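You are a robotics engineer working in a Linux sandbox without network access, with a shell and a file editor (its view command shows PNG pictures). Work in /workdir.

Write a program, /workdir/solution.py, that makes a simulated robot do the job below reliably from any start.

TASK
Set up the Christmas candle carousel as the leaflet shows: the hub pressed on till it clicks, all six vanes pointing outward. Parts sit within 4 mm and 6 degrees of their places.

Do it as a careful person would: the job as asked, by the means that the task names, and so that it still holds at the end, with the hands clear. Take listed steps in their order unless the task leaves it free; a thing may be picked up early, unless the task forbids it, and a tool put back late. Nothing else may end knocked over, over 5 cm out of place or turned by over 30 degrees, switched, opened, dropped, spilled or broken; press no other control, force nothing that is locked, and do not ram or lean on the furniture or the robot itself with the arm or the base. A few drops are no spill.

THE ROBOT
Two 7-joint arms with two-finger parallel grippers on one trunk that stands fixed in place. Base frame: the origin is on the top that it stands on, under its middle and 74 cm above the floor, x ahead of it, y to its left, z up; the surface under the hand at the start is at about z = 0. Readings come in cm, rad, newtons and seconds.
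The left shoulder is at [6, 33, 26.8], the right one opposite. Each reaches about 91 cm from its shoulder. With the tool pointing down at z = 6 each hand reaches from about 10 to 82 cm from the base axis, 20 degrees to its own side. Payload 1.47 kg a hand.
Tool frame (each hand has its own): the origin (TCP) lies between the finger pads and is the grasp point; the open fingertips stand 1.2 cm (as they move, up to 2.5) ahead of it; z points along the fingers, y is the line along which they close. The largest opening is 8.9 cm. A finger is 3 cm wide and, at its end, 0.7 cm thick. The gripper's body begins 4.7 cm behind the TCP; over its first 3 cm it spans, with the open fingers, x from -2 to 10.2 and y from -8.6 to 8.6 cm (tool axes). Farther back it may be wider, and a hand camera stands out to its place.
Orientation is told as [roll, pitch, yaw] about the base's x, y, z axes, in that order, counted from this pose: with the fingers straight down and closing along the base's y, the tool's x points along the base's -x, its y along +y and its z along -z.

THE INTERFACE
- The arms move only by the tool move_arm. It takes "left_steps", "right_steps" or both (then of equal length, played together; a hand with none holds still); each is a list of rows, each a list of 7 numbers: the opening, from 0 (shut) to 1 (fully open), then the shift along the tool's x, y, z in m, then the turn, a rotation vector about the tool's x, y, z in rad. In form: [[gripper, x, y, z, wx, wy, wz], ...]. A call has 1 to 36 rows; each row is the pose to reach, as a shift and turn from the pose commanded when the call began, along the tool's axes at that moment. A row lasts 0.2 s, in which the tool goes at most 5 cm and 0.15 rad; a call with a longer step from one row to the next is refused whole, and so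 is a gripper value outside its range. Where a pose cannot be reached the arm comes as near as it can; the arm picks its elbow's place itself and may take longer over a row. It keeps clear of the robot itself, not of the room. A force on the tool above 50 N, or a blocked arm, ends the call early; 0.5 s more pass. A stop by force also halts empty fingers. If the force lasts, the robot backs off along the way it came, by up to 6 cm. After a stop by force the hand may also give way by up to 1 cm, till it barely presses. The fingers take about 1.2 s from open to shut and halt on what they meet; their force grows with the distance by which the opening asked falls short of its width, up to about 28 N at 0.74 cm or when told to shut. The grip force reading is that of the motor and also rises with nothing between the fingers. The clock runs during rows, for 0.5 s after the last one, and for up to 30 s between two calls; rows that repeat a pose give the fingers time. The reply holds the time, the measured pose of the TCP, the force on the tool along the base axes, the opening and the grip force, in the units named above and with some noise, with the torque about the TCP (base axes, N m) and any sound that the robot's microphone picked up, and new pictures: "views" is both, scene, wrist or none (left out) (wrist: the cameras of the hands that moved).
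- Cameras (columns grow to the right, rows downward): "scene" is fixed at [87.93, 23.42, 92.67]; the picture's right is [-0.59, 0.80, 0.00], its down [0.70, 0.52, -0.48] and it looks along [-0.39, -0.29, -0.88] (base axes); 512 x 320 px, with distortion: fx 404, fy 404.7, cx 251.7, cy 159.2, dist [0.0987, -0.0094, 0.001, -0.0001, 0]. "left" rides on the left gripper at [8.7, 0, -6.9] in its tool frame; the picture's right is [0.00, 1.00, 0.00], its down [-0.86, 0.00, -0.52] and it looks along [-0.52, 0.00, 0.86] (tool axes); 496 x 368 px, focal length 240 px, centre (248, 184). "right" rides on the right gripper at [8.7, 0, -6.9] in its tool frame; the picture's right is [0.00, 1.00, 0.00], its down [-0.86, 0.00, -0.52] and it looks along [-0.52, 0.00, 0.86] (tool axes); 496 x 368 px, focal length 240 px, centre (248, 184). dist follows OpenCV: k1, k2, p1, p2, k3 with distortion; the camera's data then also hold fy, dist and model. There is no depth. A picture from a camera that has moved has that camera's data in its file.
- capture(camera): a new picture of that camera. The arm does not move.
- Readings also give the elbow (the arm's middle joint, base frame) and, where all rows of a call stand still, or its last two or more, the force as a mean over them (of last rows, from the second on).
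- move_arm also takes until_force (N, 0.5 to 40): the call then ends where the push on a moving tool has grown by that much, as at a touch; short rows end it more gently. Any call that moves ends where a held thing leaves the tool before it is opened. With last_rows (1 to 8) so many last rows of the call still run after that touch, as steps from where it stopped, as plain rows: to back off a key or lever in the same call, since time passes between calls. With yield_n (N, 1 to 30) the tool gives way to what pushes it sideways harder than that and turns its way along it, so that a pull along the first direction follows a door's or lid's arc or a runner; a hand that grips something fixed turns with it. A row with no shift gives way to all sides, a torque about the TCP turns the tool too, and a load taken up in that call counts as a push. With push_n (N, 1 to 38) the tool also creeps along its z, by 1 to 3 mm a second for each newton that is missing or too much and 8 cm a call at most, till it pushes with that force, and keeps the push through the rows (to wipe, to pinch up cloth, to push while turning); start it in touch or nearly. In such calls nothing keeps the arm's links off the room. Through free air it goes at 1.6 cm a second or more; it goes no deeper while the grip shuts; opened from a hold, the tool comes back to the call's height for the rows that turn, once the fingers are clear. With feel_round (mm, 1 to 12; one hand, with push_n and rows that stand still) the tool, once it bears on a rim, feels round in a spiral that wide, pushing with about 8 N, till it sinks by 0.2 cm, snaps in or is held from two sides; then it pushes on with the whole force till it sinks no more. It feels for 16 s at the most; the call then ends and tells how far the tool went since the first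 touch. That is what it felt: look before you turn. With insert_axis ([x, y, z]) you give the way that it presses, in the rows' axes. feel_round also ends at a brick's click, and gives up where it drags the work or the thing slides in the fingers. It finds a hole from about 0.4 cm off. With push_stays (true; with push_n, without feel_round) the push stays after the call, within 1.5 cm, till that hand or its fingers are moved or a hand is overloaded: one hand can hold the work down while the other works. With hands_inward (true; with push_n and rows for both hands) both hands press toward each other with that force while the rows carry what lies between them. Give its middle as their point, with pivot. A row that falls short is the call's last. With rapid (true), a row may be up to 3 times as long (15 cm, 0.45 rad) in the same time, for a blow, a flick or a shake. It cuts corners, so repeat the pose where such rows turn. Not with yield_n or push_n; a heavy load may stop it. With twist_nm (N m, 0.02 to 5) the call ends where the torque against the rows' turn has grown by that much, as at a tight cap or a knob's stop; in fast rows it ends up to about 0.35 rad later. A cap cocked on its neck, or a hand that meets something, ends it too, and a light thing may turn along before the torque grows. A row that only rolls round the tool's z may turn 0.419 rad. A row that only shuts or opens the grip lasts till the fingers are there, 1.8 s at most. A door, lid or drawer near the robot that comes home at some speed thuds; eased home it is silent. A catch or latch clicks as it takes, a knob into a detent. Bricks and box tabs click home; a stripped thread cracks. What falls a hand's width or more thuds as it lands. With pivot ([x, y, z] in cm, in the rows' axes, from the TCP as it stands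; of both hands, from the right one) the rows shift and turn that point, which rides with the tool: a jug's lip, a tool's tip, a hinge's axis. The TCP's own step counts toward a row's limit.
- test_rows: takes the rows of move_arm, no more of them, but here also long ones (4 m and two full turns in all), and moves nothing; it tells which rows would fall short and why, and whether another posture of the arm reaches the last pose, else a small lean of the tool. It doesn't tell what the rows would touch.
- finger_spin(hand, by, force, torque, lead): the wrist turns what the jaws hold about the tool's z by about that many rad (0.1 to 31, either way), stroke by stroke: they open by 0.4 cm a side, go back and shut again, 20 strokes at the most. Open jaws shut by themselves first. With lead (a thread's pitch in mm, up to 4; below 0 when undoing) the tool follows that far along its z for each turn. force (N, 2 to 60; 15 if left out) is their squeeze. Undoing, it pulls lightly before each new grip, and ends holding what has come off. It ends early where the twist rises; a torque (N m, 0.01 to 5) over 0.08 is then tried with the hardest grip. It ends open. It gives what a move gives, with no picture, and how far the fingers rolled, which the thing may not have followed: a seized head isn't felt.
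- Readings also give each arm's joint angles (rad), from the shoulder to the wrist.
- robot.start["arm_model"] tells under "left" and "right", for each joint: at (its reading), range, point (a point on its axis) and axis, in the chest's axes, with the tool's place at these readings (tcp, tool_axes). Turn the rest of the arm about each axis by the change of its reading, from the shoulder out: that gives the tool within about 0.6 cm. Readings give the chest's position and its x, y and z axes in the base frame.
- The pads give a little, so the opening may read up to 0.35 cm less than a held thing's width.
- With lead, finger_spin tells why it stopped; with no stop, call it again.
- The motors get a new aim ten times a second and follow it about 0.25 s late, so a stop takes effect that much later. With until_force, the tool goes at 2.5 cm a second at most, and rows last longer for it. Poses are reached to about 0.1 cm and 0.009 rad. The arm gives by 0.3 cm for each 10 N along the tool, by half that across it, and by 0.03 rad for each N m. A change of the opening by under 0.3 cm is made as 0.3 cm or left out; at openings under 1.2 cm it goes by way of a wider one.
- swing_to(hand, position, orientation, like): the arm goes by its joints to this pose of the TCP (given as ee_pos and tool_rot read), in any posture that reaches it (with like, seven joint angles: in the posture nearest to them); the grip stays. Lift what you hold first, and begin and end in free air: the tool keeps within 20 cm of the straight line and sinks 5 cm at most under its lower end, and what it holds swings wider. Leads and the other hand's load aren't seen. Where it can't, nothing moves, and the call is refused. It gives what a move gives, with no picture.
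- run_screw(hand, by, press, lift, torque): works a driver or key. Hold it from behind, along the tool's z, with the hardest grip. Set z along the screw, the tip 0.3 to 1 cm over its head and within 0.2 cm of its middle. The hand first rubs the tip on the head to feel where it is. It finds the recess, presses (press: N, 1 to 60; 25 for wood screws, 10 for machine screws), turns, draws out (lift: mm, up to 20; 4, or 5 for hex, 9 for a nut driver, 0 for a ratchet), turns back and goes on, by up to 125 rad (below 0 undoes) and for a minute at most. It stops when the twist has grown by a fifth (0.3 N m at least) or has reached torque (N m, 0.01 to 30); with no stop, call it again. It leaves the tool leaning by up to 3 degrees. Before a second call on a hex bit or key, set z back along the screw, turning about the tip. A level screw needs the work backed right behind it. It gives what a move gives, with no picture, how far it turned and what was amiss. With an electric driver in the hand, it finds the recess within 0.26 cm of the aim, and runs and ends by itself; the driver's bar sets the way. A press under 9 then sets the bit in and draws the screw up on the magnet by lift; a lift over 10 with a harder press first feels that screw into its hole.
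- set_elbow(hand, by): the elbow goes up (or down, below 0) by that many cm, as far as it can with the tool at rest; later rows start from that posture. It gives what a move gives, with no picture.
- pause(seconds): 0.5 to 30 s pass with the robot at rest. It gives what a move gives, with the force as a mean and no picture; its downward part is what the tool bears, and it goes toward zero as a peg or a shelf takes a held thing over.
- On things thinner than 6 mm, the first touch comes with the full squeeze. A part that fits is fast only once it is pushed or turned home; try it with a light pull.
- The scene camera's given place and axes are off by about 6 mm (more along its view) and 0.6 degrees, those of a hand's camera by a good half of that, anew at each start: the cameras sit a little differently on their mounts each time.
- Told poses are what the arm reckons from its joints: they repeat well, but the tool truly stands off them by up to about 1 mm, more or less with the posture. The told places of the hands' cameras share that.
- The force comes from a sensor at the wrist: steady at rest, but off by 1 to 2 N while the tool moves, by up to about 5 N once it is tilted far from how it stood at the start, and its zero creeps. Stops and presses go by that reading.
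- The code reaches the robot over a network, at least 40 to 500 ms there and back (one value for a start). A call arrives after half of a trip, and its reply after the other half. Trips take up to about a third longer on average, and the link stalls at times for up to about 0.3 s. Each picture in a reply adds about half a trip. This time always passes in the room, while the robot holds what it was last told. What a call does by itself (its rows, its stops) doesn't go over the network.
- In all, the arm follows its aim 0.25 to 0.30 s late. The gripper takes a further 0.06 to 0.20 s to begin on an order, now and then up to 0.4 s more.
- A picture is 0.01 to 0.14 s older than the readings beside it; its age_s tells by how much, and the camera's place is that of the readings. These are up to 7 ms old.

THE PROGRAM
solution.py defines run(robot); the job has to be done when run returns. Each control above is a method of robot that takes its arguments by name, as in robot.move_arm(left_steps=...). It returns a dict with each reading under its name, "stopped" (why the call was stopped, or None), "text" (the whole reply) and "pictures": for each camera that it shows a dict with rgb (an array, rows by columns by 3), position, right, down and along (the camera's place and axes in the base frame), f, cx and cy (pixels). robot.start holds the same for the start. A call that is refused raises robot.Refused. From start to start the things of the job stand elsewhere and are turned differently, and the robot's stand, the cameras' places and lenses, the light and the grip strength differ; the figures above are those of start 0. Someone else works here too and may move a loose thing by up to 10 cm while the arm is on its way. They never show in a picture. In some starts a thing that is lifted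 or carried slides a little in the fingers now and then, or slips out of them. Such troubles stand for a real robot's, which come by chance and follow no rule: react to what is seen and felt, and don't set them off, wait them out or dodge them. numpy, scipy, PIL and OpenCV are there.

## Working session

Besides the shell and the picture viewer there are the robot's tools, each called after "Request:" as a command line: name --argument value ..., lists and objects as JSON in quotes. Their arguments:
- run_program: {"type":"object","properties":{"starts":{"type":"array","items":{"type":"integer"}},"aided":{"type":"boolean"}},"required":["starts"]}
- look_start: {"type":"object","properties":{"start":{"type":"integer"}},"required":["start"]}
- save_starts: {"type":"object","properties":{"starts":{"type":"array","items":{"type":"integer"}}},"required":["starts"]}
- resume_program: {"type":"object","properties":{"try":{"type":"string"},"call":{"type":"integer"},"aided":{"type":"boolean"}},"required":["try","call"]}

Start 0 reads:
time: 0.0
left_ee_pos: [38.43, 7.49, 29.74]
left_tool_rot: [0.0, 0.0, 0.0]
left_contact_force: [0.0, 0.0, 0.0]
left_wrist_torque: [0.0, -0.01, 0.0]
left_finger_gap: 8.88
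left_grip_force: 0.1
left_joint angles: [0.813, -0.227, -0.133, 2.079, -0.031, 1.288, -2.449]
left_elbow: [5.5, 34.59, 56.5]
right_ee_pos: [40.82, -27.14, 25.93]
right_tool_rot: [0.0, 0.0, 0.0]
right_contact_force: [0.1, 0.0, -0.1]
right_wrist_torque: [-0.01, 0.01, 0.0]
right_finger_gap: 8.88
right_grip_force: 0.1
right_joint angles: [1.201, -0.668, -0.831, 2.327, -0.489, 1.335, -2.525]
right_elbow: [4.0, -48.71, 51.99]
chest position: [-0.01, -0.01, 26.8]
chest axes: [[1.0, -0.0004, 0.0], [0.0004, 1.0, 0.0], [0.0, 0.0, 1.0]]
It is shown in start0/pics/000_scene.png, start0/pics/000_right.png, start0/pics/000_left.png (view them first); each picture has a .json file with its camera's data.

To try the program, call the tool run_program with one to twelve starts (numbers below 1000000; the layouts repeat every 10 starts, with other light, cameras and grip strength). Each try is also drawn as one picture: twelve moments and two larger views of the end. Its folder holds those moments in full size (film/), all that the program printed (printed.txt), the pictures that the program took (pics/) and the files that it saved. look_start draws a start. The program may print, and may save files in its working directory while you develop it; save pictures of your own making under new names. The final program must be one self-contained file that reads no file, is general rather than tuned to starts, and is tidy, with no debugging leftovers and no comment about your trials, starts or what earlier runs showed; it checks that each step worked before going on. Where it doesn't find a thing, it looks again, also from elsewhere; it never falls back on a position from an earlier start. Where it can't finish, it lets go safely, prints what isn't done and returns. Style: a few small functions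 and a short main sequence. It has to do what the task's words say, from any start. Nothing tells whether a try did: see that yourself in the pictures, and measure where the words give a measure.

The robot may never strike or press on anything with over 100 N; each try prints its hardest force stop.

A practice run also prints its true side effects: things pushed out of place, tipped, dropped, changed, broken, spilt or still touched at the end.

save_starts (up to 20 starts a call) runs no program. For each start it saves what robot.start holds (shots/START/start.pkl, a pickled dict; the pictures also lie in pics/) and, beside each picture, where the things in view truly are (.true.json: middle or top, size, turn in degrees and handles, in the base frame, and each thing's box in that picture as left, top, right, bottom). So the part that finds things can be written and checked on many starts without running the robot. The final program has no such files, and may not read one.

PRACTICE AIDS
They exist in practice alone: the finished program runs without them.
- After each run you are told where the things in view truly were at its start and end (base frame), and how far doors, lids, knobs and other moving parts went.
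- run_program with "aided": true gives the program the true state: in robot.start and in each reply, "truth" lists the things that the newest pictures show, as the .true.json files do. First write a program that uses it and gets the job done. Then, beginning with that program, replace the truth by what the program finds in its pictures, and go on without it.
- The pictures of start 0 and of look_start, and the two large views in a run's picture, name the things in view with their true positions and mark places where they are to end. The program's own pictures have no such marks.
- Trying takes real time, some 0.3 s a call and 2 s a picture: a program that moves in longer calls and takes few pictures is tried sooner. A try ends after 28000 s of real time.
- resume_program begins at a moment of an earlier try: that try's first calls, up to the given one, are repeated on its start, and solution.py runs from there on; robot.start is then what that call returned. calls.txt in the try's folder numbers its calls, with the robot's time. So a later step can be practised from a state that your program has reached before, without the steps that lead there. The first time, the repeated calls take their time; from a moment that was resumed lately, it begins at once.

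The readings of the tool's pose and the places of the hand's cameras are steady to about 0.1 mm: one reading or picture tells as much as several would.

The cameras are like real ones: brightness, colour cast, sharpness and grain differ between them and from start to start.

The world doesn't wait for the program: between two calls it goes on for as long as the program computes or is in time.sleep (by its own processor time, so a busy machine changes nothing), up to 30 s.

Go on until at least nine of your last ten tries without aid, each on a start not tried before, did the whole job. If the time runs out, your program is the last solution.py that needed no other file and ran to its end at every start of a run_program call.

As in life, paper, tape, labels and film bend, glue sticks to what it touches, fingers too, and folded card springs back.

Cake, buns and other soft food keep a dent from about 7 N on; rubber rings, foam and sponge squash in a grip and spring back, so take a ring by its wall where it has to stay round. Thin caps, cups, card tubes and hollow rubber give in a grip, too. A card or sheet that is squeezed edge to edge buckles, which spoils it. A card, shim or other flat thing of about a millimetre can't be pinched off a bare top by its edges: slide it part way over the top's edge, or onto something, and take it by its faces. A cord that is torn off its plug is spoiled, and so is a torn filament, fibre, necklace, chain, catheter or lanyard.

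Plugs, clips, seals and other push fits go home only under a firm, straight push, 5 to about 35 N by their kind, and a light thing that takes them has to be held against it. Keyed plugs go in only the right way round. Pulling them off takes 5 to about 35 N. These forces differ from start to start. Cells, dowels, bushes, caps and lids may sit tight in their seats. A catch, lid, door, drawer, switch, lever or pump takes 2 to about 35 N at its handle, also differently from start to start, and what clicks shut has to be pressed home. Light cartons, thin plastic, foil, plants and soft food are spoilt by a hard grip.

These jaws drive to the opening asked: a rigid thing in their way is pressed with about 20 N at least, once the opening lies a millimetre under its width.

```bash
cd /workdir; ls -laR . | head -50; cat start0/pics/*.json; nproc; python3 -c "import cv2, scipy, numpy; print(cv2.__version__, scipy.__version__, numpy.__version__)"
```

```text
.:
total 16
drwxr-xr-x  4 agent agent 4096 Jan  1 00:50 .
drwxr-xr-x 22 root  root  4096 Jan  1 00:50 ..
drwxr-xr-x  2 agent agent 4096 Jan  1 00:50 pics
drwxr-xr-x  3 agent agent 4096 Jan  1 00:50 start0

./pics:
total 8
drwxr-xr-x 2 agent agent 4096 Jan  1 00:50 .
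drwxr-xr-x 4 agent agent 4096 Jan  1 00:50 ..

./start0:
total 12
drwxr-xr-x 3 agent agent 4096 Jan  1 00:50 .
drwxr-xr-x 4 agent agent 4096 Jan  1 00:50 ..
drwxr-xr-x 2 agent agent 4096 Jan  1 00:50 pics

./start0/pics:
total 740
drwxr-xr-x 2 agent agent   4096 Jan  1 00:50 .
drwxr-xr-x 3 agent agent   4096 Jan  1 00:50 ..
-rw-r--r-- 1 agent agent    190 Jan  1  1970 000_left.json
-rw-r--r-- 1 agent agent 252215 Jan  1  1970 000_left.png
-rw-r--r-- 1 agent agent    192 Jan  1  1970 000_right.json
-rw-r--r-- 1 agent agent 228306 Jan  1  1970 000_right.png
-rw-r--r-- 1 agent agent    269 Jan  1  1970 000_scene.json
-rw-r--r-- 1 agent agent 252405 Jan  1  1970 000_scene.png
{"position": [29.76, 7.49, 36.72], "right": [0.0015, 1.0, 0.0014], "down": [0.8555, -0.002, 0.5177], "along": [0.5177, 0.0004, -0.8555], "f": 239.5, "cx": 248.0, "cy": 184.0, "age_s": 0.016}{"position": [32.18, -27.22, 32.94], "right": [0.0013, 1.0, 0.0016], "down": [0.8561, -0.002, 0.5167], "along": [0.5167, 0.0008, -0.8561], "f": 239.5, "cx": 248.0, "cy": 184.0, "age_s": 0.025}{"position": [87.93, 23.42, 92.67], "right": [-0.594, 0.8044, 0.0], "down": [0.7041, 0.52, -0.4836], "along": [-0.389, -0.2873, -0.8753], "f": 404.0, "cx": 251.7, "cy": 159.2, "fy": 404.7, "dist": [0.0987, -0.0094, 0.001, -0.0001, 0], "model": "radial", "age_s": 0.095}2
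4.12.0 1.16.1 2.3.5
```

View /workdir/start0/pics/000_scene.png

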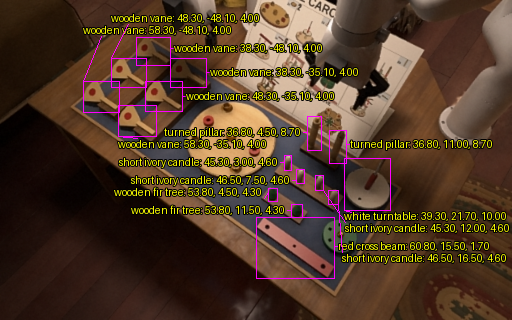

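View /workdir/start0/pics/000_left.png

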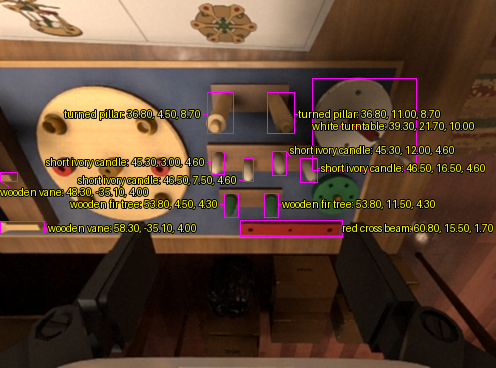

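View /workdir/start0/pics/000_right.png

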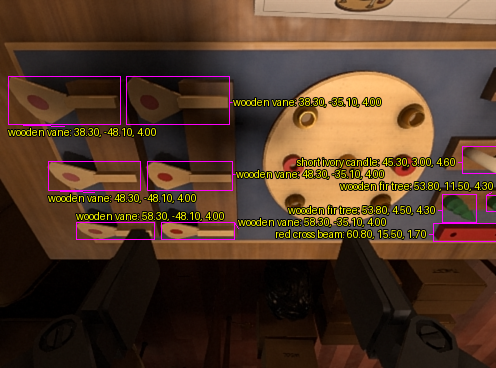

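Request:
save_starts --starts '[0,1,2,3,4,5,6,7,8,9]'

```text
shots/0: start.pkl, pics/000_scene.true.json, pics/000_right.true.json, pics/000_left.true.json
shots/1: start.pkl, pics/000_scene.true.json, pics/000_right.true.json, pics/000_left.true.json
shots/2: start.pkl, pics/000_scene.true.json, pics/000_right.true.json, pics/000_left.true.json
shots/3: start.pkl, pics/000_scene.true.json, pics/000_right.true.json, pics/000_left.true.json
shots/4: start.pkl, pics/000_scene.true.json, pics/000_right.true.json, pics/000_left.true.json
shots/5: start.pkl, pics/000_scene.true.json, pics/000_right.true.json, pics/000_left.true.json
shots/6: start.pkl, pics/000_scene.true.json, pics/000_right.true.json, pics/000_left.true.json
shots/7: start.pkl, pics/000_scene.true.json, pics/000_right.true.json, pics/000_left.true.json
shots/8: start.pkl, pics/000_scene.true.json, pics/000_right.true.json, pics/000_left.true.json
shots/9: start.pkl, pics/000_scene.true.json, pics/000_right.true.json, pics/000_left.true.json
```

```bash
cd /workdir; ls -la shots/0 shots/0/pics; cat shots/0/pics/000_scene.true.json; echo; python3 -c "
import pickle
s=pickle.load(open('shots/0/start.pkl','rb'))
for k,v in s.items():
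    if k=='pictures':
        for c,p in v.items(): print(c,{a:(b if a!='rgb' else b.shape) for a,b in p.items()})
    else: print(k,v)
"
```

```text
shots/0:
total 1568
drwxr-xr-x  3 agent agent    4096 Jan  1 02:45 .
drwxr-xr-x 12 agent agent    4096 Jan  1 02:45 ..
drwxr-xr-x  2 agent agent    4096 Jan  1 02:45 pics
-rw-r--r--  1 agent agent 1591454 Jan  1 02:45 start.pkl

shots/0/pics:
total 736
drwxr-xr-x 2 agent agent   4096 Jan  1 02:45 .
drwxr-xr-x 3 agent agent   4096 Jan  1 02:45 ..
-rw-r--r-- 1 agent agent    190 Jan  1  1970 000_left.json
-rw-r--r-- 1 agent agent 247235 Jan  1  1970 000_left.png
-rw-r--r-- 1 agent agent   2501 Jan  1  1970 000_left.true.json
-rw-r--r-- 1 agent agent    192 Jan  1  1970 000_right.json
-rw-r--r-- 1 agent agent 227008 Jan  1  1970 000_right.png
-rw-r--r-- 1 agent agent   2446 Jan  1  1970 000_right.true.json
-rw-r--r-- 1 agent agent    269 Jan  1  1970 000_scene.json
-rw-r--r-- 1 agent agent 240296 Jan  1  1970 000_scene.png
-rw-r--r-- 1 agent agent   2617 Jan  1  1970 000_scene.true.json
{"time_s": 0.0, "things": [{"name": "white turntable", "centre": [39.3, 21.7, 10.0], "size": [10.4, 10.4, 17.4], "yaw": 90.0, "tilt": 0, "foot_top_z": [1.3, 18.7], "box": [344, 158, 390, 210]}, {"name": "wooden fir tree", "centre": [53.8, 4.5, 4.3], "size": [2.4, 2.4, 5.8], "yaw": 90.0, "tilt": 0, "foot_top_z": [1.4, 7.2], "box": [268, 188, 277, 201]}, {"name": "wooden fir tree", "centre": [53.8, 11.5, 4.3], "size": [2.4, 2.4, 5.8], "yaw": 90.0, "tilt": 0, "foot_top_z": [1.4, 7.2], "box": [291, 204, 302, 217]}, {"name": "turned pillar", "centre": [36.8, 4.5, 8.7], "size": [1.8, 1.8, 14.5], "yaw": 90.0, "tilt": 0, "foot_top_z": [1.4, 15.9], "box": [307, 116, 321, 150]}, {"name": "turned pillar", "centre": [36.8, 11.0, 8.7], "size": [1.8, 1.8, 14.5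], "yaw": 90.0, "tilt": 0, "foot_top_z": [1.4, 15.9], "box": [329, 130, 346, 163]}, {"name": "red cross beam", "centre": [60.8, 15.5, 1.7], "size": [19.0, 2.8, 1.4], "yaw": 90.0, "tilt": 0, "foot_top_z": [1.0, 2.4], "box": [256, 217, 334, 278]}, {"name": "short ivory candle", "centre": [45.3, 3.0, 4.6], "size": [1.4, 1.4, 7.2], "yaw": 90.0, "tilt": 0, "foot_top_z": [1.0, 8.2], "box": [284, 155, 291, 170]}, {"name": "short ivory candle", "centre": [46.5, 7.5, 4.6], "size": [1.4, 1.4, 7.2], "yaw": 90.0, "tilt": 0, "foot_top_z": [1.0, 8.2], "box": [296, 169, 304, 183]}, {"name": "short ivory candle", "centre": [45.3, 12.0, 4.6], "size": [1.4, 1.4, 7.2], "yaw": 90.0, "tilt": 0, "foot_top_z": [1.0, 8.2], "box": [315, 175, 323, 190]}, {"name": "short ivory candle", "centre": [46.5, 16.5, 4.6], "size": [1.4, 1.4, 7.2], "yaw": 90.0, "tilt": 0, "foot_top_z": [1.0, 8.2], "box": [328, 190, 338, 204]}, {"name": "wooden vane", "centre": [58.3, -35.1, 4.0], "size": [11.4, 5.9, 3.3], "yaw": -90.0, "tilt": 0, "foot_top_z": [2.3, 5.6], "box": [118, 105, 156, 136]}, {"name": "wooden vane", "centre": [48.3, -35.1, 4.0], "size": [11.4, 5.9, 3.3], "yaw": -90.0, "tilt": 0, "foot_top_z": [2.3, 5.6], "box": [145, 81, 182, 111]}, {"name": "wooden vane", "centre": [38.3, -35.1, 4.0], "size": [11.4, 5.9, 3.3], "yaw": -90.0, "tilt": 0, "foot_top_z": [2.3, 5.6], "box": [170, 58, 206, 87]}, {"name": "wooden vane", "centre": [58.3, -48.1, 4.0], "size": [11.4, 5.9, 3.3], "yaw": -90.0, "tilt": 0, "foot_top_z": [2.3, 5.6], "box": [83, 81, 119, 112]}, {"name": "wooden vane", "centre": [48.3, -48.1, 4.0], "size": [11.4, 5.9, 3.3], "yaw": -90.0, "tilt": 0, "foot_top_z": [2.3, 5.6], "box": [111, 58, 146, 87]}, {"name": "wooden vane", "centre": [38.3, -48.1, 4.0], "size": [11.4, 5.9, 3.3], "yaw": -90.0, "tilt":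 0, "foot_top_z": [2.3, 5.6], "box": [136, 37, 170, 65]}]}
stopped None
text time: 0.0
left_ee_pos: [38.43, 7.49, 29.74]
left_tool_rot: [0.0, 0.0, 0.0]
left_contact_force: [0.0, 0.0, 0.0]
left_wrist_torque: [0.0, -0.01, 0.0]
left_finger_gap: 8.88
left_grip_force: 0.1
left_joint angles: [0.813, -0.227, -0.133, 2.079, -0.031, 1.288, -2.449]
left_elbow: [5.5, 34.59, 56.5]
right_ee_pos: [40.82, -27.14, 25.93]
right_tool_rot: [0.0, 0.0, 0.0]
right_contact_force: [0.1, 0.0, -0.1]
right_wrist_torque: [-0.01, 0.01, 0.0]
right_finger_gap: 8.88
right_grip_force: 0.1
right_joint angles: [1.201, -0.668, -0.831, 2.327, -0.489, 1.335, -2.525]
right_elbow: [4.0, -48.71, 51.99]
chest position: [-0.01, -0.01, 26.8]
chest axes: [[1.0, -0.0004, 0.0], [0.0004, 1.0, 0.0], [0.0, 0.0, 1.0]]
time 0.0
left_ee_pos [38.43, 7.49, 29.74]
left_tool_rot [0.0, 0.0, 0.0]
left_contact_force [0.0, 0.0, 0.0]
left_wrist_torque [0.0, -0.01, 0.0]
left_finger_gap 8.88
left_grip_force 0.1
left_joint angles [0.813, -0.227, -0.133, 2.079, -0.031, 1.288, -2.449]
left_elbow [5.5, 34.59, 56.5]
right_ee_pos [40.82, -27.14, 25.93]
right_tool_rot [0.0, 0.0, 0.0]
right_contact_force [0.1, 0.0, -0.1]
right_wrist_torque [-0.01, 0.01, 0.0]
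right_finger_gap 8.88
right_grip_force 0.1
right_joint angles [1.201, -0.668, -0.831, 2.327, -0.489, 1.335, -2.525]
right_elbow [4.0, -48.71, 51.99]
chest position [-0.01, -0.01, 26.8]
chest axes [[1.0, -0.0004, 0.0], [0.0004, 1.0, 0.0], [0.0, 0.0, 1.0]]
scene {'position': array([87.93, 23.42, 92.67]), 'right': array([-0.594 ,  0.8044,  0.    ]), 'down': array([ 0.7041,  0.52  , -0.4836]), 'along': array([-0.389 , -0.2873, -0.8753]), 'f': 404.0, 'cx': 251.7, 'cy': 159.2, 'fy': 404.7, 'dist': array([ 0.0987, -0.0094,  0.001 , -0.0001,  0.    ]), 'model': 'radial', 'age_s': 0.095, 'rgb': (320, 512, 3)}
right {'position': array([ 32.18, -27.22,  32.94]), 'right': array([0.0013, 1.    , 0.0016]), 'down': array([ 0.8561, -0.002 ,  0.5167]), 'along': array([ 5.167e-01,  8.000e-04, -8.561e-01]), 'f': 239.5, 'cx': 248.0, 'cy': 184.0, 'age_s': 0.025, 'rgb': (368, 496, 3)}
left {'position': array([29.76,  7.49, 36.72]), 'right': array([0.0015, 1.    , 0.0014]), 'down': array([ 0.8555, -0.002 ,  0.5177]), 'along': array([ 5.177e-01,  4.000e-04, -8.555e-01]), 'f': 239.5, 'cx': 248.0, 'cy': 184.0, 'age_s': 0.016, 'rgb': (368, 496, 3)}
arm_model {'left': {'at': [0.8135, -0.22707, -0.13247, 2.07816, -0.03089, 1.28805, -2.44887], 'range': [[-3.05433, 3.05433], [-2.02458, 2.05949], [-3.05433, 3.05433], [-0.05236, 3.15905], [-3.05433, 3.05433], [-1.65806, 3.10669], [-3.05433, 3.05433]], 'point': [[6.0, 33.0, 0.0], [6.0, 33.0, 0.0], [1.47, 37.79, 28.55], [5.46, 34.58, 29.72], [32.58, 12.37, 27.63], [32.58, 12.37, 27.63], [38.43, 7.52, 17.93]], 'axis': [[0.0, 0.0, -1.0], [0.7267, 0.6869, 0.0], [0.1546, -0.1636, -0.9743], [0.6319, 0.7744, -0.0297], [-0.7389, 0.6136, 0.2784], [0.6389, 0.7693, -0.0001], [-0.0004, 0.0004, 1.0]], 'slides': [False, False, False, False, False, False, False], 'tcp':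 [38.43, 7.51, 2.95], 'tool_axes': [[-1.0, 0.0004, -0.0004], [0.0004, 1.0, -0.0004], [0.0004, -0.0004, -1.0]]}, 'right': {'at': [1.20148, -0.66794, -0.8299, 2.32652, -0.48887, 1.33465, -2.52497], 'range': [[-3.05433, 3.05433], [-2.02458, 2.05949], [-3.05433, 3.05433], [-0.05236, 3.15905], [-3.05433, 3.05433], [-1.65806, 3.10669], [-3.05433, 3.05433]], 'point': [[6.0, -33.0, 0.0], [6.0, -33.0, 0.0], [-0.55, -49.92, 23.01], [4.07, -48.73, 25.2], [34.65, -31.53, 23.83], [34.65, -31.53, 23.83], [40.85, -27.13, 14.13]], 'axis': [[0.0, 0.0, 1.0], [-0.9326, 0.3609, 0.0], [-0.2235, -0.5776, 0.7851], [-0.4203, 0.7839, 0.457], [0.7933, 0.5619, -0.2342], [-0.5779, 0.8161, 0.0004], [-0.0004, 0.0002, -1.0]], 'slides': [False, False, False, False, False, False, False], 'tcp': [40.84, -27.13, -0.85], 'tool_axes': [[-1.0, 0.0004, 0.0004], [0.0004, 1.0, 0.0002], [-0.0004, 0.0002, -1.0]]}}
```

```bash
cd /workdir; mkdir -p v; python3 -c "
import cv2,numpy as np
ims=[cv2.imread(f'shots/{i}/pics/000_scene.png') for i in range(10)]
cv2.imwrite('v/a.png',np.vstack([np.hstack(ims[i:i+3]) for i in (0,3,6)]))
cv2.imwrite('v/b.png',cv2.resize(ims[0],None,fx=3,fy=3,interpolation=cv2.INTER_CUBIC))
"
```

```text
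(no output)
```

View /workdir/v/a.png

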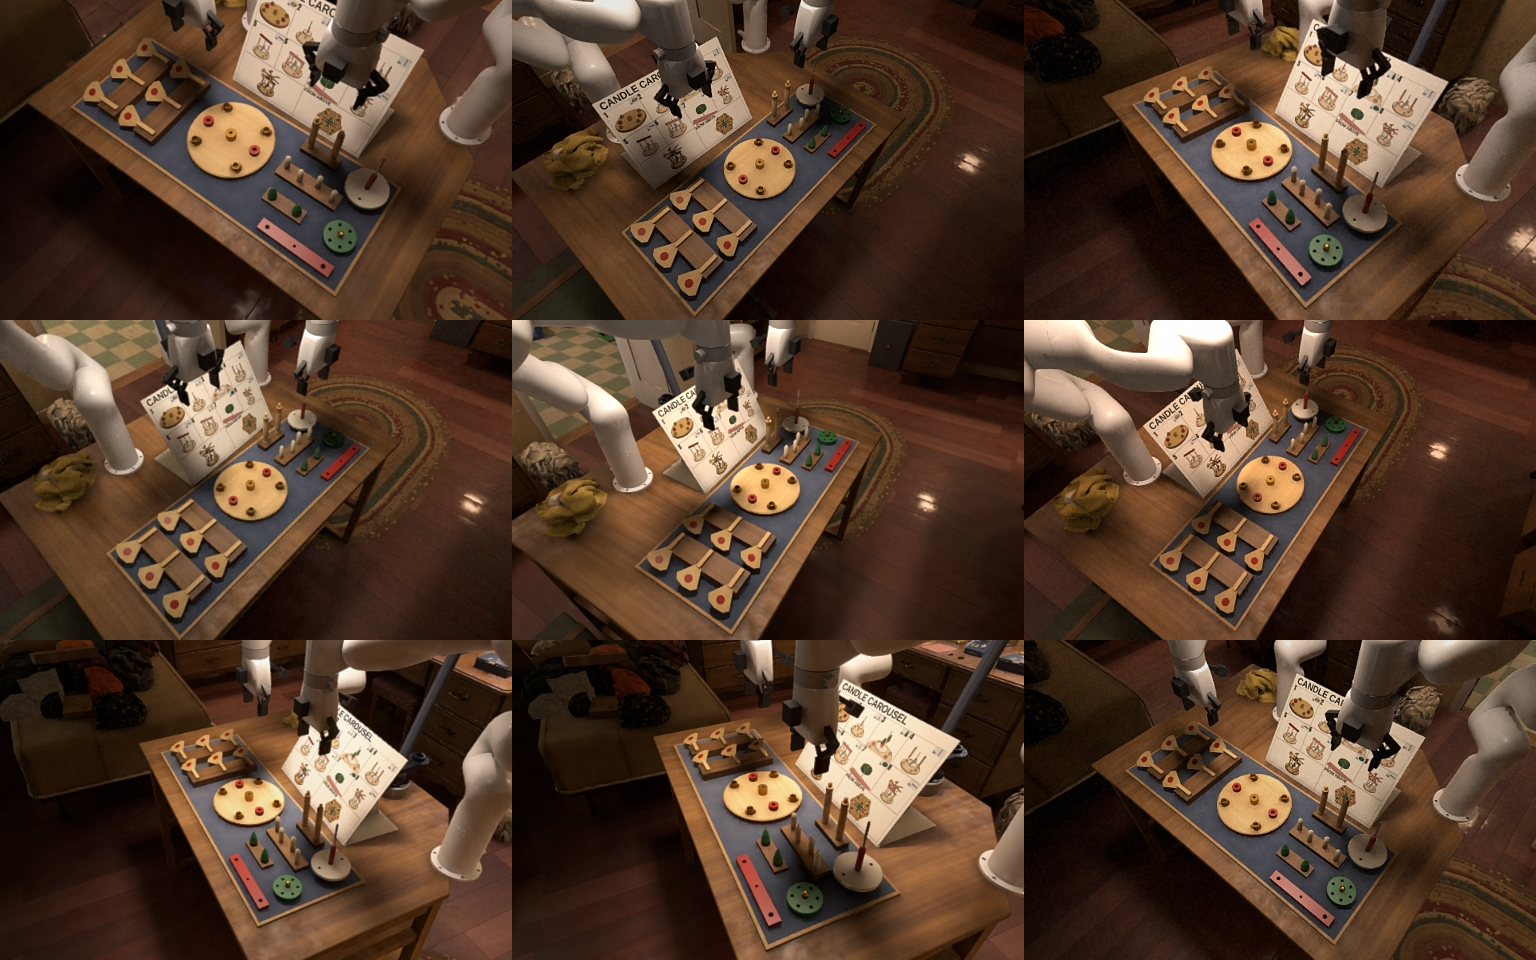

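View /workdir/v/b.png

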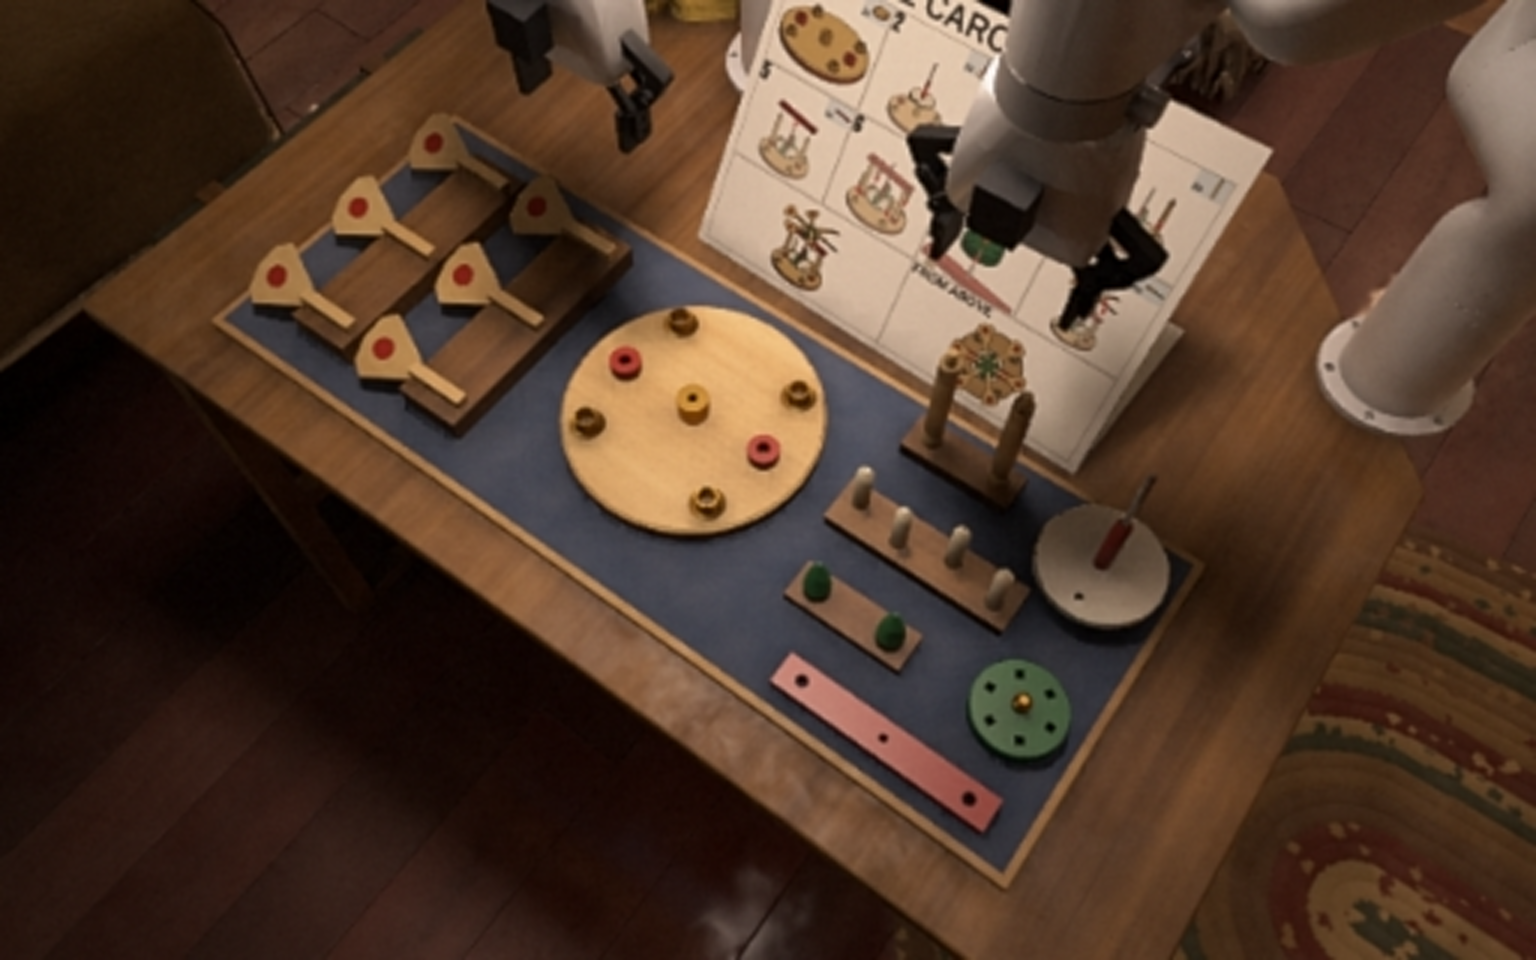

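```bash
cd /workdir; python3 -c "
import json,pickle
for i in range(10):
    s=pickle.load(open(f'shots/{i}/start.pkl','rb'))
    print('---',i,s['left_ee_pos'],s['right_ee_pos'],s['chest position'],s['arm_model']['left']['point'][0],s['left_tool_rot'],s['pictures']['scene']['position'],s['pictures']['left']['f'],s['pictures']['right']['f'])
    seen={}
    for c in ('scene','left','right'):
        for t in json.load(open(f'shots/{i}/pics/000_{c}.true.json'))['things']:
            seen[(t['name'],tuple(t['centre']))]=t
    d={}
    for (n,c),t in seen.items(): d.setdefault(n,[]).append((c,t['yaw']))
    for n in sorted(d):
        if i<1 or n not in ('short ivory candle','wooden vane'): print('  ',n,d[n])
        else: print('  ',n,d[n][:2],len(d[n]))
"
```

```text
--- 0 [38.43, 7.49, 29.74] [40.82, -27.14, 25.93] [-0.01, -0.01, 26.8] [6.0, 33.0, 0.0] [0.0, 0.0, 0.0] [87.93 23.42 92.67] 239.5 239.5
   red cross beam [((60.8, 15.5, 1.7), 90.0)]
   short ivory candle [((45.3, 3.0, 4.6), 90.0), ((46.5, 7.5, 4.6), 90.0), ((45.3, 12.0, 4.6), 90.0), ((46.5, 16.5, 4.6), 90.0)]
   turned pillar [((36.8, 4.5, 8.7), 90.0), ((36.8, 11.0, 8.7), 90.0)]
   white turntable [((39.3, 21.7, 10.0), 90.0)]
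   wooden fir tree [((53.8, 4.5, 4.3), 90.0), ((53.8, 11.5, 4.3), 90.0)]
   wooden vane [((58.3, -35.1, 4.0), -90.0), ((48.3, -35.1, 4.0), -90.0), ((38.3, -35.1, 4.0), -90.0), ((58.3, -48.1, 4.0), -90.0), ((48.3, -48.1, 4.0), -90.0), ((38.3, -48.1, 4.0), -90.0)]
--- 1 [50.54, 8.56, 32.58] [39.39, -24.29, 31.21] [0.0, -0.02, 26.81] [6.0, 33.0, 0.0] [0.0, 0.0, 0.0] [ 92.06 -53.99  90.17] 239.5 239.5
   red cross beam [((65.8, 15.5, 1.7), 90.0)]
   short ivory candle [((50.3, 3.0, 4.6), 90.0), ((51.5, 7.5, 4.6), 90.0)] 4
   turned pillar [((41.8, 4.5, 8.7), 90.0), ((41.8, 11.0, 8.7), 90.0)]
   white turntable [((44.3, 21.7, 10.0), 90.0)]
   wooden fir tree [((58.8, 4.5, 4.3), 90.0), ((58.8, 11.5, 4.3), 90.0)]
   wooden vane [((63.3, -35.1, 4.0), -90.0), ((53.3, -35.1, 4.0), -90.0)] 6
--- 2 [38.21, 8.51, 33.89] [38.43, -25.77, 28.62] [0.0, -0.01, 26.82] [6.0, 33.0, 0.0] [0.0, 0.0, -0.002] [87.21 46.02 75.17] 239.5 239.5
   red cross beam [((60.8, 15.5, 1.7), 90.0)]
   short ivory candle [((45.3, 3.0, 4.6), 90.0), ((46.5, 7.5, 4.6), 90.0)] 4
   turned pillar [((36.8, 4.5, 8.7), 90.0), ((36.8, 11.0, 8.7), 90.0)]
   white turntable [((39.3, 21.7, 10.0), 90.0)]
   wooden fir tree [((53.8, 4.5, 4.3), 90.0), ((53.8, 11.5, 4.3), 90.0)]
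   wooden vane [((58.3, -35.1, 4.0), -90.0), ((48.3, -35.1, 4.0), -90.0)] 6
--- 3 [47.71, 11.58, 28.61] [34.81, -17.95, 35.38] [0.01, 0.01, 26.8] [6.0, 33.0, 0.0] [0.0, 0.0, 0.0] [ 92.01 -58.55  85.07] 239.5 239.5
   red cross beam [((60.8, 15.5, 1.7), 90.0)]
   short ivory candle [((45.3, 3.0, 4.6), 90.0), ((46.5, 7.5, 4.6), 90.0)] 4
   turned pillar [((36.8, 4.5, 8.7), 90.0), ((36.8, 11.0, 8.7), 90.0)]
   white turntable [((39.3, 21.7, 10.0), 90.0)]
   wooden fir tree [((53.8, 4.5, 4.3), 90.0), ((53.8, 11.5, 4.3), 90.0)]
   wooden vane [((58.3, -35.1, 4.0), -90.0), ((48.3, -35.1, 4.0), -90.0)] 6
--- 4 [38.11, 9.02, 29.46] [39.89, -23.42, 33.2] [0.01, -0.0, 26.81] [6.0, 33.0, 0.0] [0.0, 0.0, 0.002] [ 84.4  -74.41  76.75] 239.5 239.5
   red cross beam [((60.8, 15.5, 1.7), 90.0)]
   short ivory candle [((45.3, 3.0, 4.6), 90.0), ((46.5, 7.5, 4.6), 90.0)] 4
   turned pillar [((36.8, 4.5, 8.7), 90.0), ((36.8, 11.0, 8.7), 90.0)]
   white turntable [((39.3, 21.7, 10.0), 90.0)]
   wooden fir tree [((53.8, 4.5, 4.3), 90.0), ((53.8, 11.5, 4.3), 90.0)]
   wooden vane [((58.3, -35.1, 4.0), -90.0), ((48.3, -35.1, 4.0), -90.0)] 6
--- 5 [43.83, 14.83, 27.59] [40.81, -21.72, 31.86] [-0.0, -0.0, 26.79] [6.0, 33.0, 0.0] [0.0, 0.0, -0.002] [ 79.47 -59.04  91.86] 239.5 239.5
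   red cross beam [((60.8, 15.5, 1.7), 90.0)]
   short ivory candle [((45.3, 3.0, 4.6), 90.0), ((46.5, 7.5, 4.6), 90.0)] 4
   turned pillar [((36.8, 4.5, 8.7), 90.0), ((36.8, 11.0, 8.7), 90.0)]
   white turntable [((39.3, 21.7, 10.0), 90.0)]
   wooden fir tree [((53.8, 4.5, 4.3), 90.0), ((53.8, 11.5, 4.3), 90.0)]
   wooden vane [((58.3, -35.1, 4.0), -90.0), ((48.3, -35.1, 4.0), -90.0)] 6
--- 6 [38.56, 6.77, 34.13] [39.92, -23.36, 30.1] [-0.01, 0.01, 26.8] [6.0, 33.0, 0.0] [-0.002, 0.0, 0.0] [91.05 81.53 88.66] 239.5 239.5
   red cross beam [((60.8, 15.5, 1.7), 90.0)]
   short ivory candle [((45.3, 3.0, 4.6), 90.0), ((46.5, 7.5, 4.6), 90.0)] 4
   turned pillar [((36.8, 4.5, 8.7), 90.0), ((36.8, 11.0, 8.7), 90.0)]
   white turntable [((39.3, 21.7, 10.0), 90.0)]
   wooden fir tree [((53.8, 4.5, 4.3), 90.0), ((53.8, 11.5, 4.3), 90.0)]
   wooden vane [((58.3, -35.1, 4.0), -90.0), ((48.3, -35.1, 4.0), -90.0)] 6
--- 7 [45.6, 7.89, 27.39] [42.76, -26.19, 26.55] [-0.02, 0.01, 26.79] [6.0, 33.0, 0.0] [0.0, 0.0, -0.001] [77.27 59.61 63.77] 239.5 239.5
   red cross beam [((60.8, 15.5, 1.7), 90.0)]
   short ivory candle [((45.3, 3.0, 4.6), 90.0), ((46.5, 7.5, 4.6), 90.0)] 4
   turned pillar [((36.8, 4.5, 8.7), 90.0), ((36.8, 11.0, 8.7), 90.0)]
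   white turntable [((39.3, 21.7, 10.0), 90.0)]
   wooden fir tree [((53.8, 4.5, 4.3), 90.0), ((53.8, 11.5, 4.3), 90.0)]
   wooden vane [((58.3, -35.1, 4.0), -90.0), ((48.3, -35.1, 4.0), -90.0)] 6
--- 8 [37.85, 10.01, 33.05] [45.2, -33.67, 25.35] [-0.01, 0.0, 26.81] [6.0, 33.0, 0.0] [0.0, 0.0, -0.002] [89.98 30.74 87.41] 239.5 239.5
   red cross beam [((60.8, 15.5, 1.7), 90.0)]
   short ivory candle [((45.3, 3.0, 4.6), 90.0), ((46.5, 7.5, 4.6), 90.0)] 4
   turned pillar [((36.8, 4.5, 8.7), 90.0), ((36.8, 11.0, 8.7), 90.0)]
   white turntable [((39.3, 21.7, 10.0), 90.0)]
   wooden fir tree [((53.8, 4.5, 4.3), 90.0), ((53.8, 11.5, 4.3), 90.0)]
   wooden vane [((58.3, -35.1, 4.0), -90.0), ((48.3, -35.1, 4.0), -90.0)] 6
--- 9 [37.62, 10.87, 36.15] [37.14, -27.59, 36.06] [-0.0, 0.0, 26.8] [6.0, 33.0, 0.0] [0.0, 0.0, -0.002] [ 97.38 -62.12  82.06] 239.5 239.5
   red cross beam [((65.8, 15.5, 1.7), 90.0)]
   short ivory candle [((50.3, 3.0, 4.6), 90.0), ((51.5, 7.5, 4.6), 90.0)] 4
   turned pillar [((41.8, 4.5, 8.7), 90.0), ((41.8, 11.0, 8.7), 90.0)]
   white turntable [((44.3, 21.7, 10.0), 90.0)]
   wooden fir tree [((58.8, 4.5, 4.3), 90.0), ((58.8, 11.5, 4.3), 90.0)]
   wooden vane [((63.3, -35.1, 4.0), -90.0), ((53.3, -35.1, 4.0), -90.0)] 6
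```

Request:
look_start --start 7

```text
time: 0.0
left_ee_pos: [45.6, 7.89, 27.39]
left_tool_rot: [0.0, 0.0, -0.001]
left_contact_force: [0.1, 0.1, 0.2]
left_wrist_torque: [0.0, 0.01, 0.0]
left_finger_gap: 8.88
left_grip_force: 0.2
left_joint angles: [0.501, -0.028, 0.063, 1.941, 0.002, 1.229, -2.58]
left_elbow: [9.7, 30.58, 56.21]
right_ee_pos: [42.76, -26.19, 26.55]
right_tool_rot: [0.0, 0.0, 0.0]
right_contact_force: [0.0, 0.0, 0.1]
right_wrist_torque: [0.0, 0.0, 0.0]
right_finger_gap: 8.88
right_grip_force: 0.2
right_joint angles: [1.513, -0.813, -1.002, 2.231, -0.663, 1.459, -2.361]
right_elbow: [9.31, -52.6, 49.01]
chest position: [-0.02, 0.01, 26.79]
chest axes: [[1.0, -0.0004, 0.0], [0.0004, 1.0, 0.0], [0.0, 0.0, 1.0]]
pictures: runs/002_start7/pics/000_scene.png, runs/002_start7/pics/000_right.png, runs/002_start7/pics/000_left.png
```

```bash
cd /workdir; cat > tools.py <<'EOF'
import json, cv2, numpy as np, pickle, glob, os
def load(path):
    c=json.load(open(path.replace('.png','.json')))
    for k in ('position','right','down','along'): c[k]=np.array(c[k],float)
    c['rgb']=cv2.imread(path)[:,:,::-1].copy()
    return c
def K(c): return np.array([[c['f'],0,c['cx']],[0,c.get('fy',c['f']),c['cy']],[0,0,1.]])
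def ray(c,uv):
    n=cv2.undistortPoints(np.array(uv,float).reshape(-1,1,2),K(c),np.array(c.get('dist',[0]*5),float)).reshape(-1,2)
    return n[:,:1]*c['right']+n[:,1:]*c['down']+c['along']
def onz(c,uv,z):
    d=ray(c,uv); return c['position']+d*((z-c['position'][2])/d[:,2:])
def proj(c,P):
    P=np.array(P,float).reshape(-1,3)-c['position']
    Q=P@np.array([c['right'],c['down'],c['along']]).T
    return cv2.projectPoints(Q,np.zeros(3),np.zeros(3),K(c),np.array(c.get('dist',[0]*5),float))[0].reshape(-1,2)
def tri(obs):
    A=np.zeros((3,3));b=np.zeros(3)
    for c,uv in obs:
        d=ray(c,uv)[0];d/=np.linalg.norm(d);M=np.eye(3)-np.outer(d,d);A+=M;b+=M@c['position']
    return np.linalg.solve(A,b)
def sheet(paths,out,cols=3,scale=1,crop=None):
    ims=[]
    for p in paths:
        im=cv2.imread(p) if isinstance(p,str) else p
        if crop: im=im[crop[1]:crop[3],crop[0]:crop[2]]
        im=cv2.resize(im,None,fx=scale,fy=scale,interpolation=cv2.INTER_CUBIC)
        if isinstance(p,str): cv2.putText(im,os.path.basename(p)[:-4],(4,14),0,0.5,(0,255,255),1)
        ims.append(im)
    h=max(i.shape[0] for i in ims);w=max(i.shape[1] for i in ims)
    ims=[np.pad(i,((0,h-i.shape[0]),(0,w-i.shape[1]),(0,0))) for i in ims]
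    while len(ims)%cols: ims.append(ims[0]*0)
    cv2.imwrite(out,np.vstack([np.hstack(ims[i:i+cols]) for i in range(0,len(ims),cols)]))
EOF
python3 -c "
from tools import *
c=load('shots/0/pics/000_scene.png');d=load('shots/7/pics/000_scene.png');e=load('shots/2/pics/000_scene.png')
print(onz(c,[(233,80),(358,157),(394,110)],0))
print(tri([(c,(424,50)),(d,(983-512,715-640)),(e,(1470-1024,78))]))
print('base',onz(c,[(231,140),(208,120),(254,150),(227,107),(266,131),(196,140),(236,167)],2.5))
print('mat',onz(c,[(72,107),(152,39),(401,188),(335,295)],0.3))
print('hub',onz(c,[(340,236)],2.5))
for i in range(10):
    print(i,[ (t['name'],t['centre']) for t in json.load(open(f'shots/{i}/pics/000_scene.true.json'))['things'] if 'hub' in t['name'] or 'base' in t['name']])
"; ls runs/*
```

```text
[[ 28.72661476 -27.1075541    0.        ]
 [ 29.72387569  14.9371668    0.        ]
 [ 10.79770738  15.47708864   0.        ]]
[17.00771341 19.23596014 32.36159032]
base [[ 46.46402077 -13.94034253   2.5       ]
 [ 45.16429634 -22.77068884   2.5       ]
 [ 45.32430925  -7.30849973   2.5       ]
 [ 38.75138734 -21.31516763   2.5       ]
 [ 38.74657092  -8.19261193   2.5       ]
 [ 51.89738898 -21.28561167   2.5       ]
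 [ 52.01400682  -8.02916971   2.5       ]]
mat [[ 63.06547981 -56.46553546   0.3       ]
 [ 31.16151619 -56.6169535    0.3       ]
 [ 31.41663194  27.73409797   0.3       ]
 [ 63.20743873  27.6919092    0.3       ]]
hub [[51.9743219  22.00825245  2.5       ]]
0 []
1 []
2 []
3 []
4 []
5 []
6 []
7 []
8 []
9 []
pics
```

View /workdir/runs/002_start7/pics/000_scene.png

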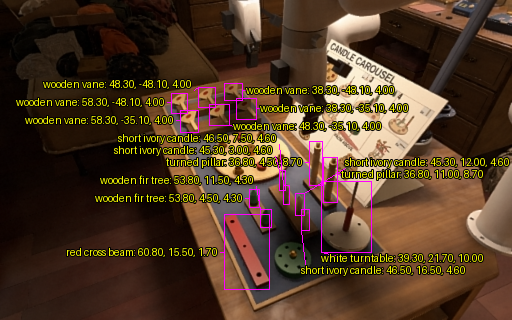

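```bash
cd /workdir; cat > explib.py <<'EOF'
import numpy as np, cv2
from scipy.spatial.transform import Rotation as Rot
DOWN = np.diag([-1., 1., -1.])
def axes(yaw=0., pitch=0., roll=0.):
    return Rot.from_euler('xyz', [roll, pitch, yaw]).as_matrix() @ DOWN
D=np.radians
class Arm:
    def __init__(s, robot, side):
        s.robot, s.side, s.gap = robot, side, 1.0
        s.read(robot.start); s.p, s.R = s.mp.copy(), s.mR.copy()
    def read(s, r):
        s.r=r
        s.mp=np.array(r[s.side+'_ee_pos'],float); a=r[s.side+'_tool_rot']; s.mR=axes(a[2],a[1],a[0])
    def go(s, p=None, R=None, g=None, step=3.0, hold=1, **kw):
        p = s.p if p is None else np.array(p,float); R = s.R if R is None else R
        if g is not None: s.gap=g
        while True:
            d = s.R.T@(p-s.p); w = Rot.from_matrix(s.R.T@R).as_rotvec()
            n = max(1,int(np.ceil(max(np.linalg.norm(d)/step, np.linalg.norm(w)/0.14))))
            m = min(n,36-hold)
            rows=[[s.gap,*(d*k/n/100),*(w*k/n)] for k in range(1,m+1)]
            rows+= [rows[-1]]*hold
            r=s.robot.move_arm(**{s.side+'_steps':[[float(x) for x in q] for q in rows]},**kw)
            s.read(r)
            s.p=s.p+s.R@d*m/n; s.R=s.R@Rot.from_rotvec(w*m/n).as_matrix()
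            if r['stopped']:
                print('STOP',r['stopped']); s.p,s.R=s.mp.copy(),s.mR.copy(); return r
            if m==n: return r
    def shot(s,tag=''):
        r=s.robot.capture(camera=s.side)
        print(tag,s.side,'cmd',s.p.round(2),'at',s.mp,s.r[s.side+'_tool_rot'],s.r[s.side+'_joint angles'],s.r[s.side+'_elbow'])
        return r
EOF
cat explib.py > solution.py; cat >> solution.py <<'EOF'
def run(robot):
    L,R=Arm(robot,'left'),Arm(robot,'right')
    L.go([42,28,32])
    R.go([45,-20,32])
    R.go(R=axes(D(-90))); R.go(R=axes(D(-179)))
    R.go([48,-6,30],axes(D(-180),D(-30))); print(R.r['text']); print(R.shot('leaf')['text'])
    for y,z in ((-16,27),(4,27),(4,22),(-16,22)):
        R.go([38 if z>25 else 42,y,z],axes(D(-180),D(-30))); R.shot('leaf')
    R.go([42,-16,14],axes(D(-180),D(-30))); R.shot('leaf')
    R.go([48,-20,28],axes(D(-180)))
    robot.capture(camera='scene')
EOF
```

```text
(no output)
```

Request:
run_program --starts '[0]' --aided true

```text
start 0: the program ran to its end; ended at 30 s after 18 calls; force stops 0; side effects: none; picture: runs/003_start0/film.png
truly, at the start (base frame, cm): white turntable middle [39.3, 21.7, 10.0], turned 90.0 degrees; wooden fir tree middle [53.8, 4.5, 4.3], turned 90.0 degrees; wooden fir tree middle [53.8, 11.5, 4.3], turned 90.0 degrees; turned pillar middle [36.8, 4.5, 8.7], turned 90.0 degrees; turned pillar middle [36.8, 11.0, 8.7], turned 90.0 degrees; red cross beam middle [60.8, 15.5, 1.7], turned 90.0 degrees; short ivory candle middle [45.3, 3.0, 4.6], turned 90.0 degrees; short ivory candle middle [46.5, 7.5, 4.6], turned 90.0 degrees; short ivory candle middle [45.3, 12.0, 4.6], turned 90.0 degrees; short ivory candle middle [46.5, 16.5, 4.6], turned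 90.0 degrees; wooden vane middle [58.3, -35.1, 4.0], turned -90.0 degrees; wooden vane middle [48.3, -35.1, 4.0], turned -90.0 degrees; wooden vane middle [38.3, -35.1, 4.0], turned -90.0 degrees; wooden vane middle [58.3, -48.1, 4.0], turned -90.0 degrees; wooden vane middle [48.3, -48.1, 4.0], turned -90.0 degrees; wooden vane middle [38.3, -48.1, 4.0], turned -90.0 degrees
truly, at the end (base frame, cm): white turntable middle [39.3, 21.7, 10.0], turned 90.0 degrees; wooden fir tree middle [53.8, 4.5, 4.3], turned 90.0 degrees; wooden fir tree middle [53.8, 11.5, 4.3], turned 90.0 degrees; turned pillar middle [36.8, 4.5, 8.7], turned 90.0 degrees; turned pillar middle [36.8, 11.0, 8.7], turned 90.0 degrees; red cross beam middle [60.8, 15.5, 1.7], turned 90.0 degrees; short ivory candle middle [45.3, 3.0, 4.6], turned 90.0 degrees; short ivory candle middle [46.5, 7.5, 4.6], turned 90.0 degrees; short ivory candle middle [45.3, 12.0, 4.6], turned 90.0 degrees; short ivory candle middle [46.5, 16.5, 4.6], turned 90.0 degrees; wooden vane middle [58.3, -35.1, 4.0], turned -90.0 degrees; wooden vane middle [48.3, -35.1, 4.0], turned -90.0 degrees; wooden vane middle [38.3, -35.1, 4.0], turned -90.0 degrees; wooden vane middle [58.3, -48.1, 4.0], turned -90.0 degrees; wooden vane middle [48.3, -48.1, 4.0], turned -90.0 degrees; wooden vane middle [38.3, -48.1, 4.0], turned -90.0 degrees
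time: 13.3
left_ee_pos: [42.01, 28.03, 31.96]
left_tool_rot: [0.0, 0.0, 0.0]
left_contact_force: [-0.1, 0.1, -0.1]
left_wrist_torque: [-0.01, -0.02, 0.0]
left_finger_gap: 8.88
left_grip_force: 0.1
left_joint angles: [0.63, -0.433, -0.398, 2.161, -0.166, 1.386, -2.845]
left_elbow: [0.79, 39.29, 55.4]
right_ee_pos: [48.07, -6.02, 29.99]
right_tool_rot: [0.002, -0.527, -3.141]
right_contact_force: [0.4, 0.2, -0.1]
right_wrist_torque: [-0.01, 0.02, 0.04]
right_finger_gap: 8.88
right_grip_force: 0.1
right_joint angles: [0.744, 0.569, -0.476, 1.101, 0.426, 2.023, 0.358]
right_elbow: [22.1, -21.38, 49.0]
right joints allow a turn about the tool's z of: [2.967, -3.665]
chest position: [-0.01, -0.01, 26.8]
chest axes: [[1.0, 0.0001, 0.0], [-0.0001, 1.0, 0.0], [0.0, 0.0, 1.0]]
leaf right cmd [48. -6. 30.] at [48.07 -6.02 29.99] [0.002, -0.527, -3.141] [0.744, 0.569, -0.476, 1.101, 0.426, 2.023, 0.358] [22.1, -21.38, 49.0]
taken
leaf right cmd [ 38. -16.  27.] at [ 37.96 -16.01  26.96] [0.0, -0.525, -3.141] [0.867, 0.026, -0.513, 1.885, 0.188, 1.73, 0.333] [11.39, -30.62, 55.99]
leaf right cmd [38.  4. 27.] at [37.97  4.03 26.98] [0.002, -0.525, -3.141] [0.991, 0.405, -0.393, 1.424, 0.445, 1.784, 0.588] [16.51, -20.71, 51.81]
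leaf right cmd [42.  4. 22.] at [42.05  4.01 22.  ] [0.002, -0.527, -3.141] [0.92, 0.55, -0.382, 1.353, 0.464, 1.738, 0.511] [19.29, -18.69, 49.31]
leaf right cmd [ 42. -16.  22.] at [ 41.99 -15.98  22.08] [0.0, -0.525, -3.141] [0.789, 0.199, -0.492, 1.833, 0.234, 1.644, 0.237] [15.01, -27.4, 54.58]
leaf right cmd [ 42. -16.  14.] at [ 42.05 -16.    13.99] [0.0, -0.525, -3.141] [0.822, 0.305, -0.525, 1.951, 0.29, 1.45, 0.164] [16.89, -25.21, 53.4]
```

```bash
cd /workdir; ls runs/003_start0 runs/003_start0/pics; python3 -c "
from tools import *
p=sorted(glob.glob('runs/003_start0/pics/*right.png'))[1:]
sheet(p[:1]+p[1:3]+p[-1:],'v/a.png',2,1.8)"
```

```text
runs/003_start0:
calls.txt
film
film.png
pics
printed.txt
solution.py

runs/003_start0/pics:
000_left.json
000_left.png
000_right.json
000_right.png
000_scene.json
000_scene.png
008_right.json
008_right.png
010_right.json
010_right.png
013_right.json
013_right.png
015_right.json
015_right.png
018_right.json
018_right.png
020_right.json
020_right.png
023_scene.json
023_scene.png
```

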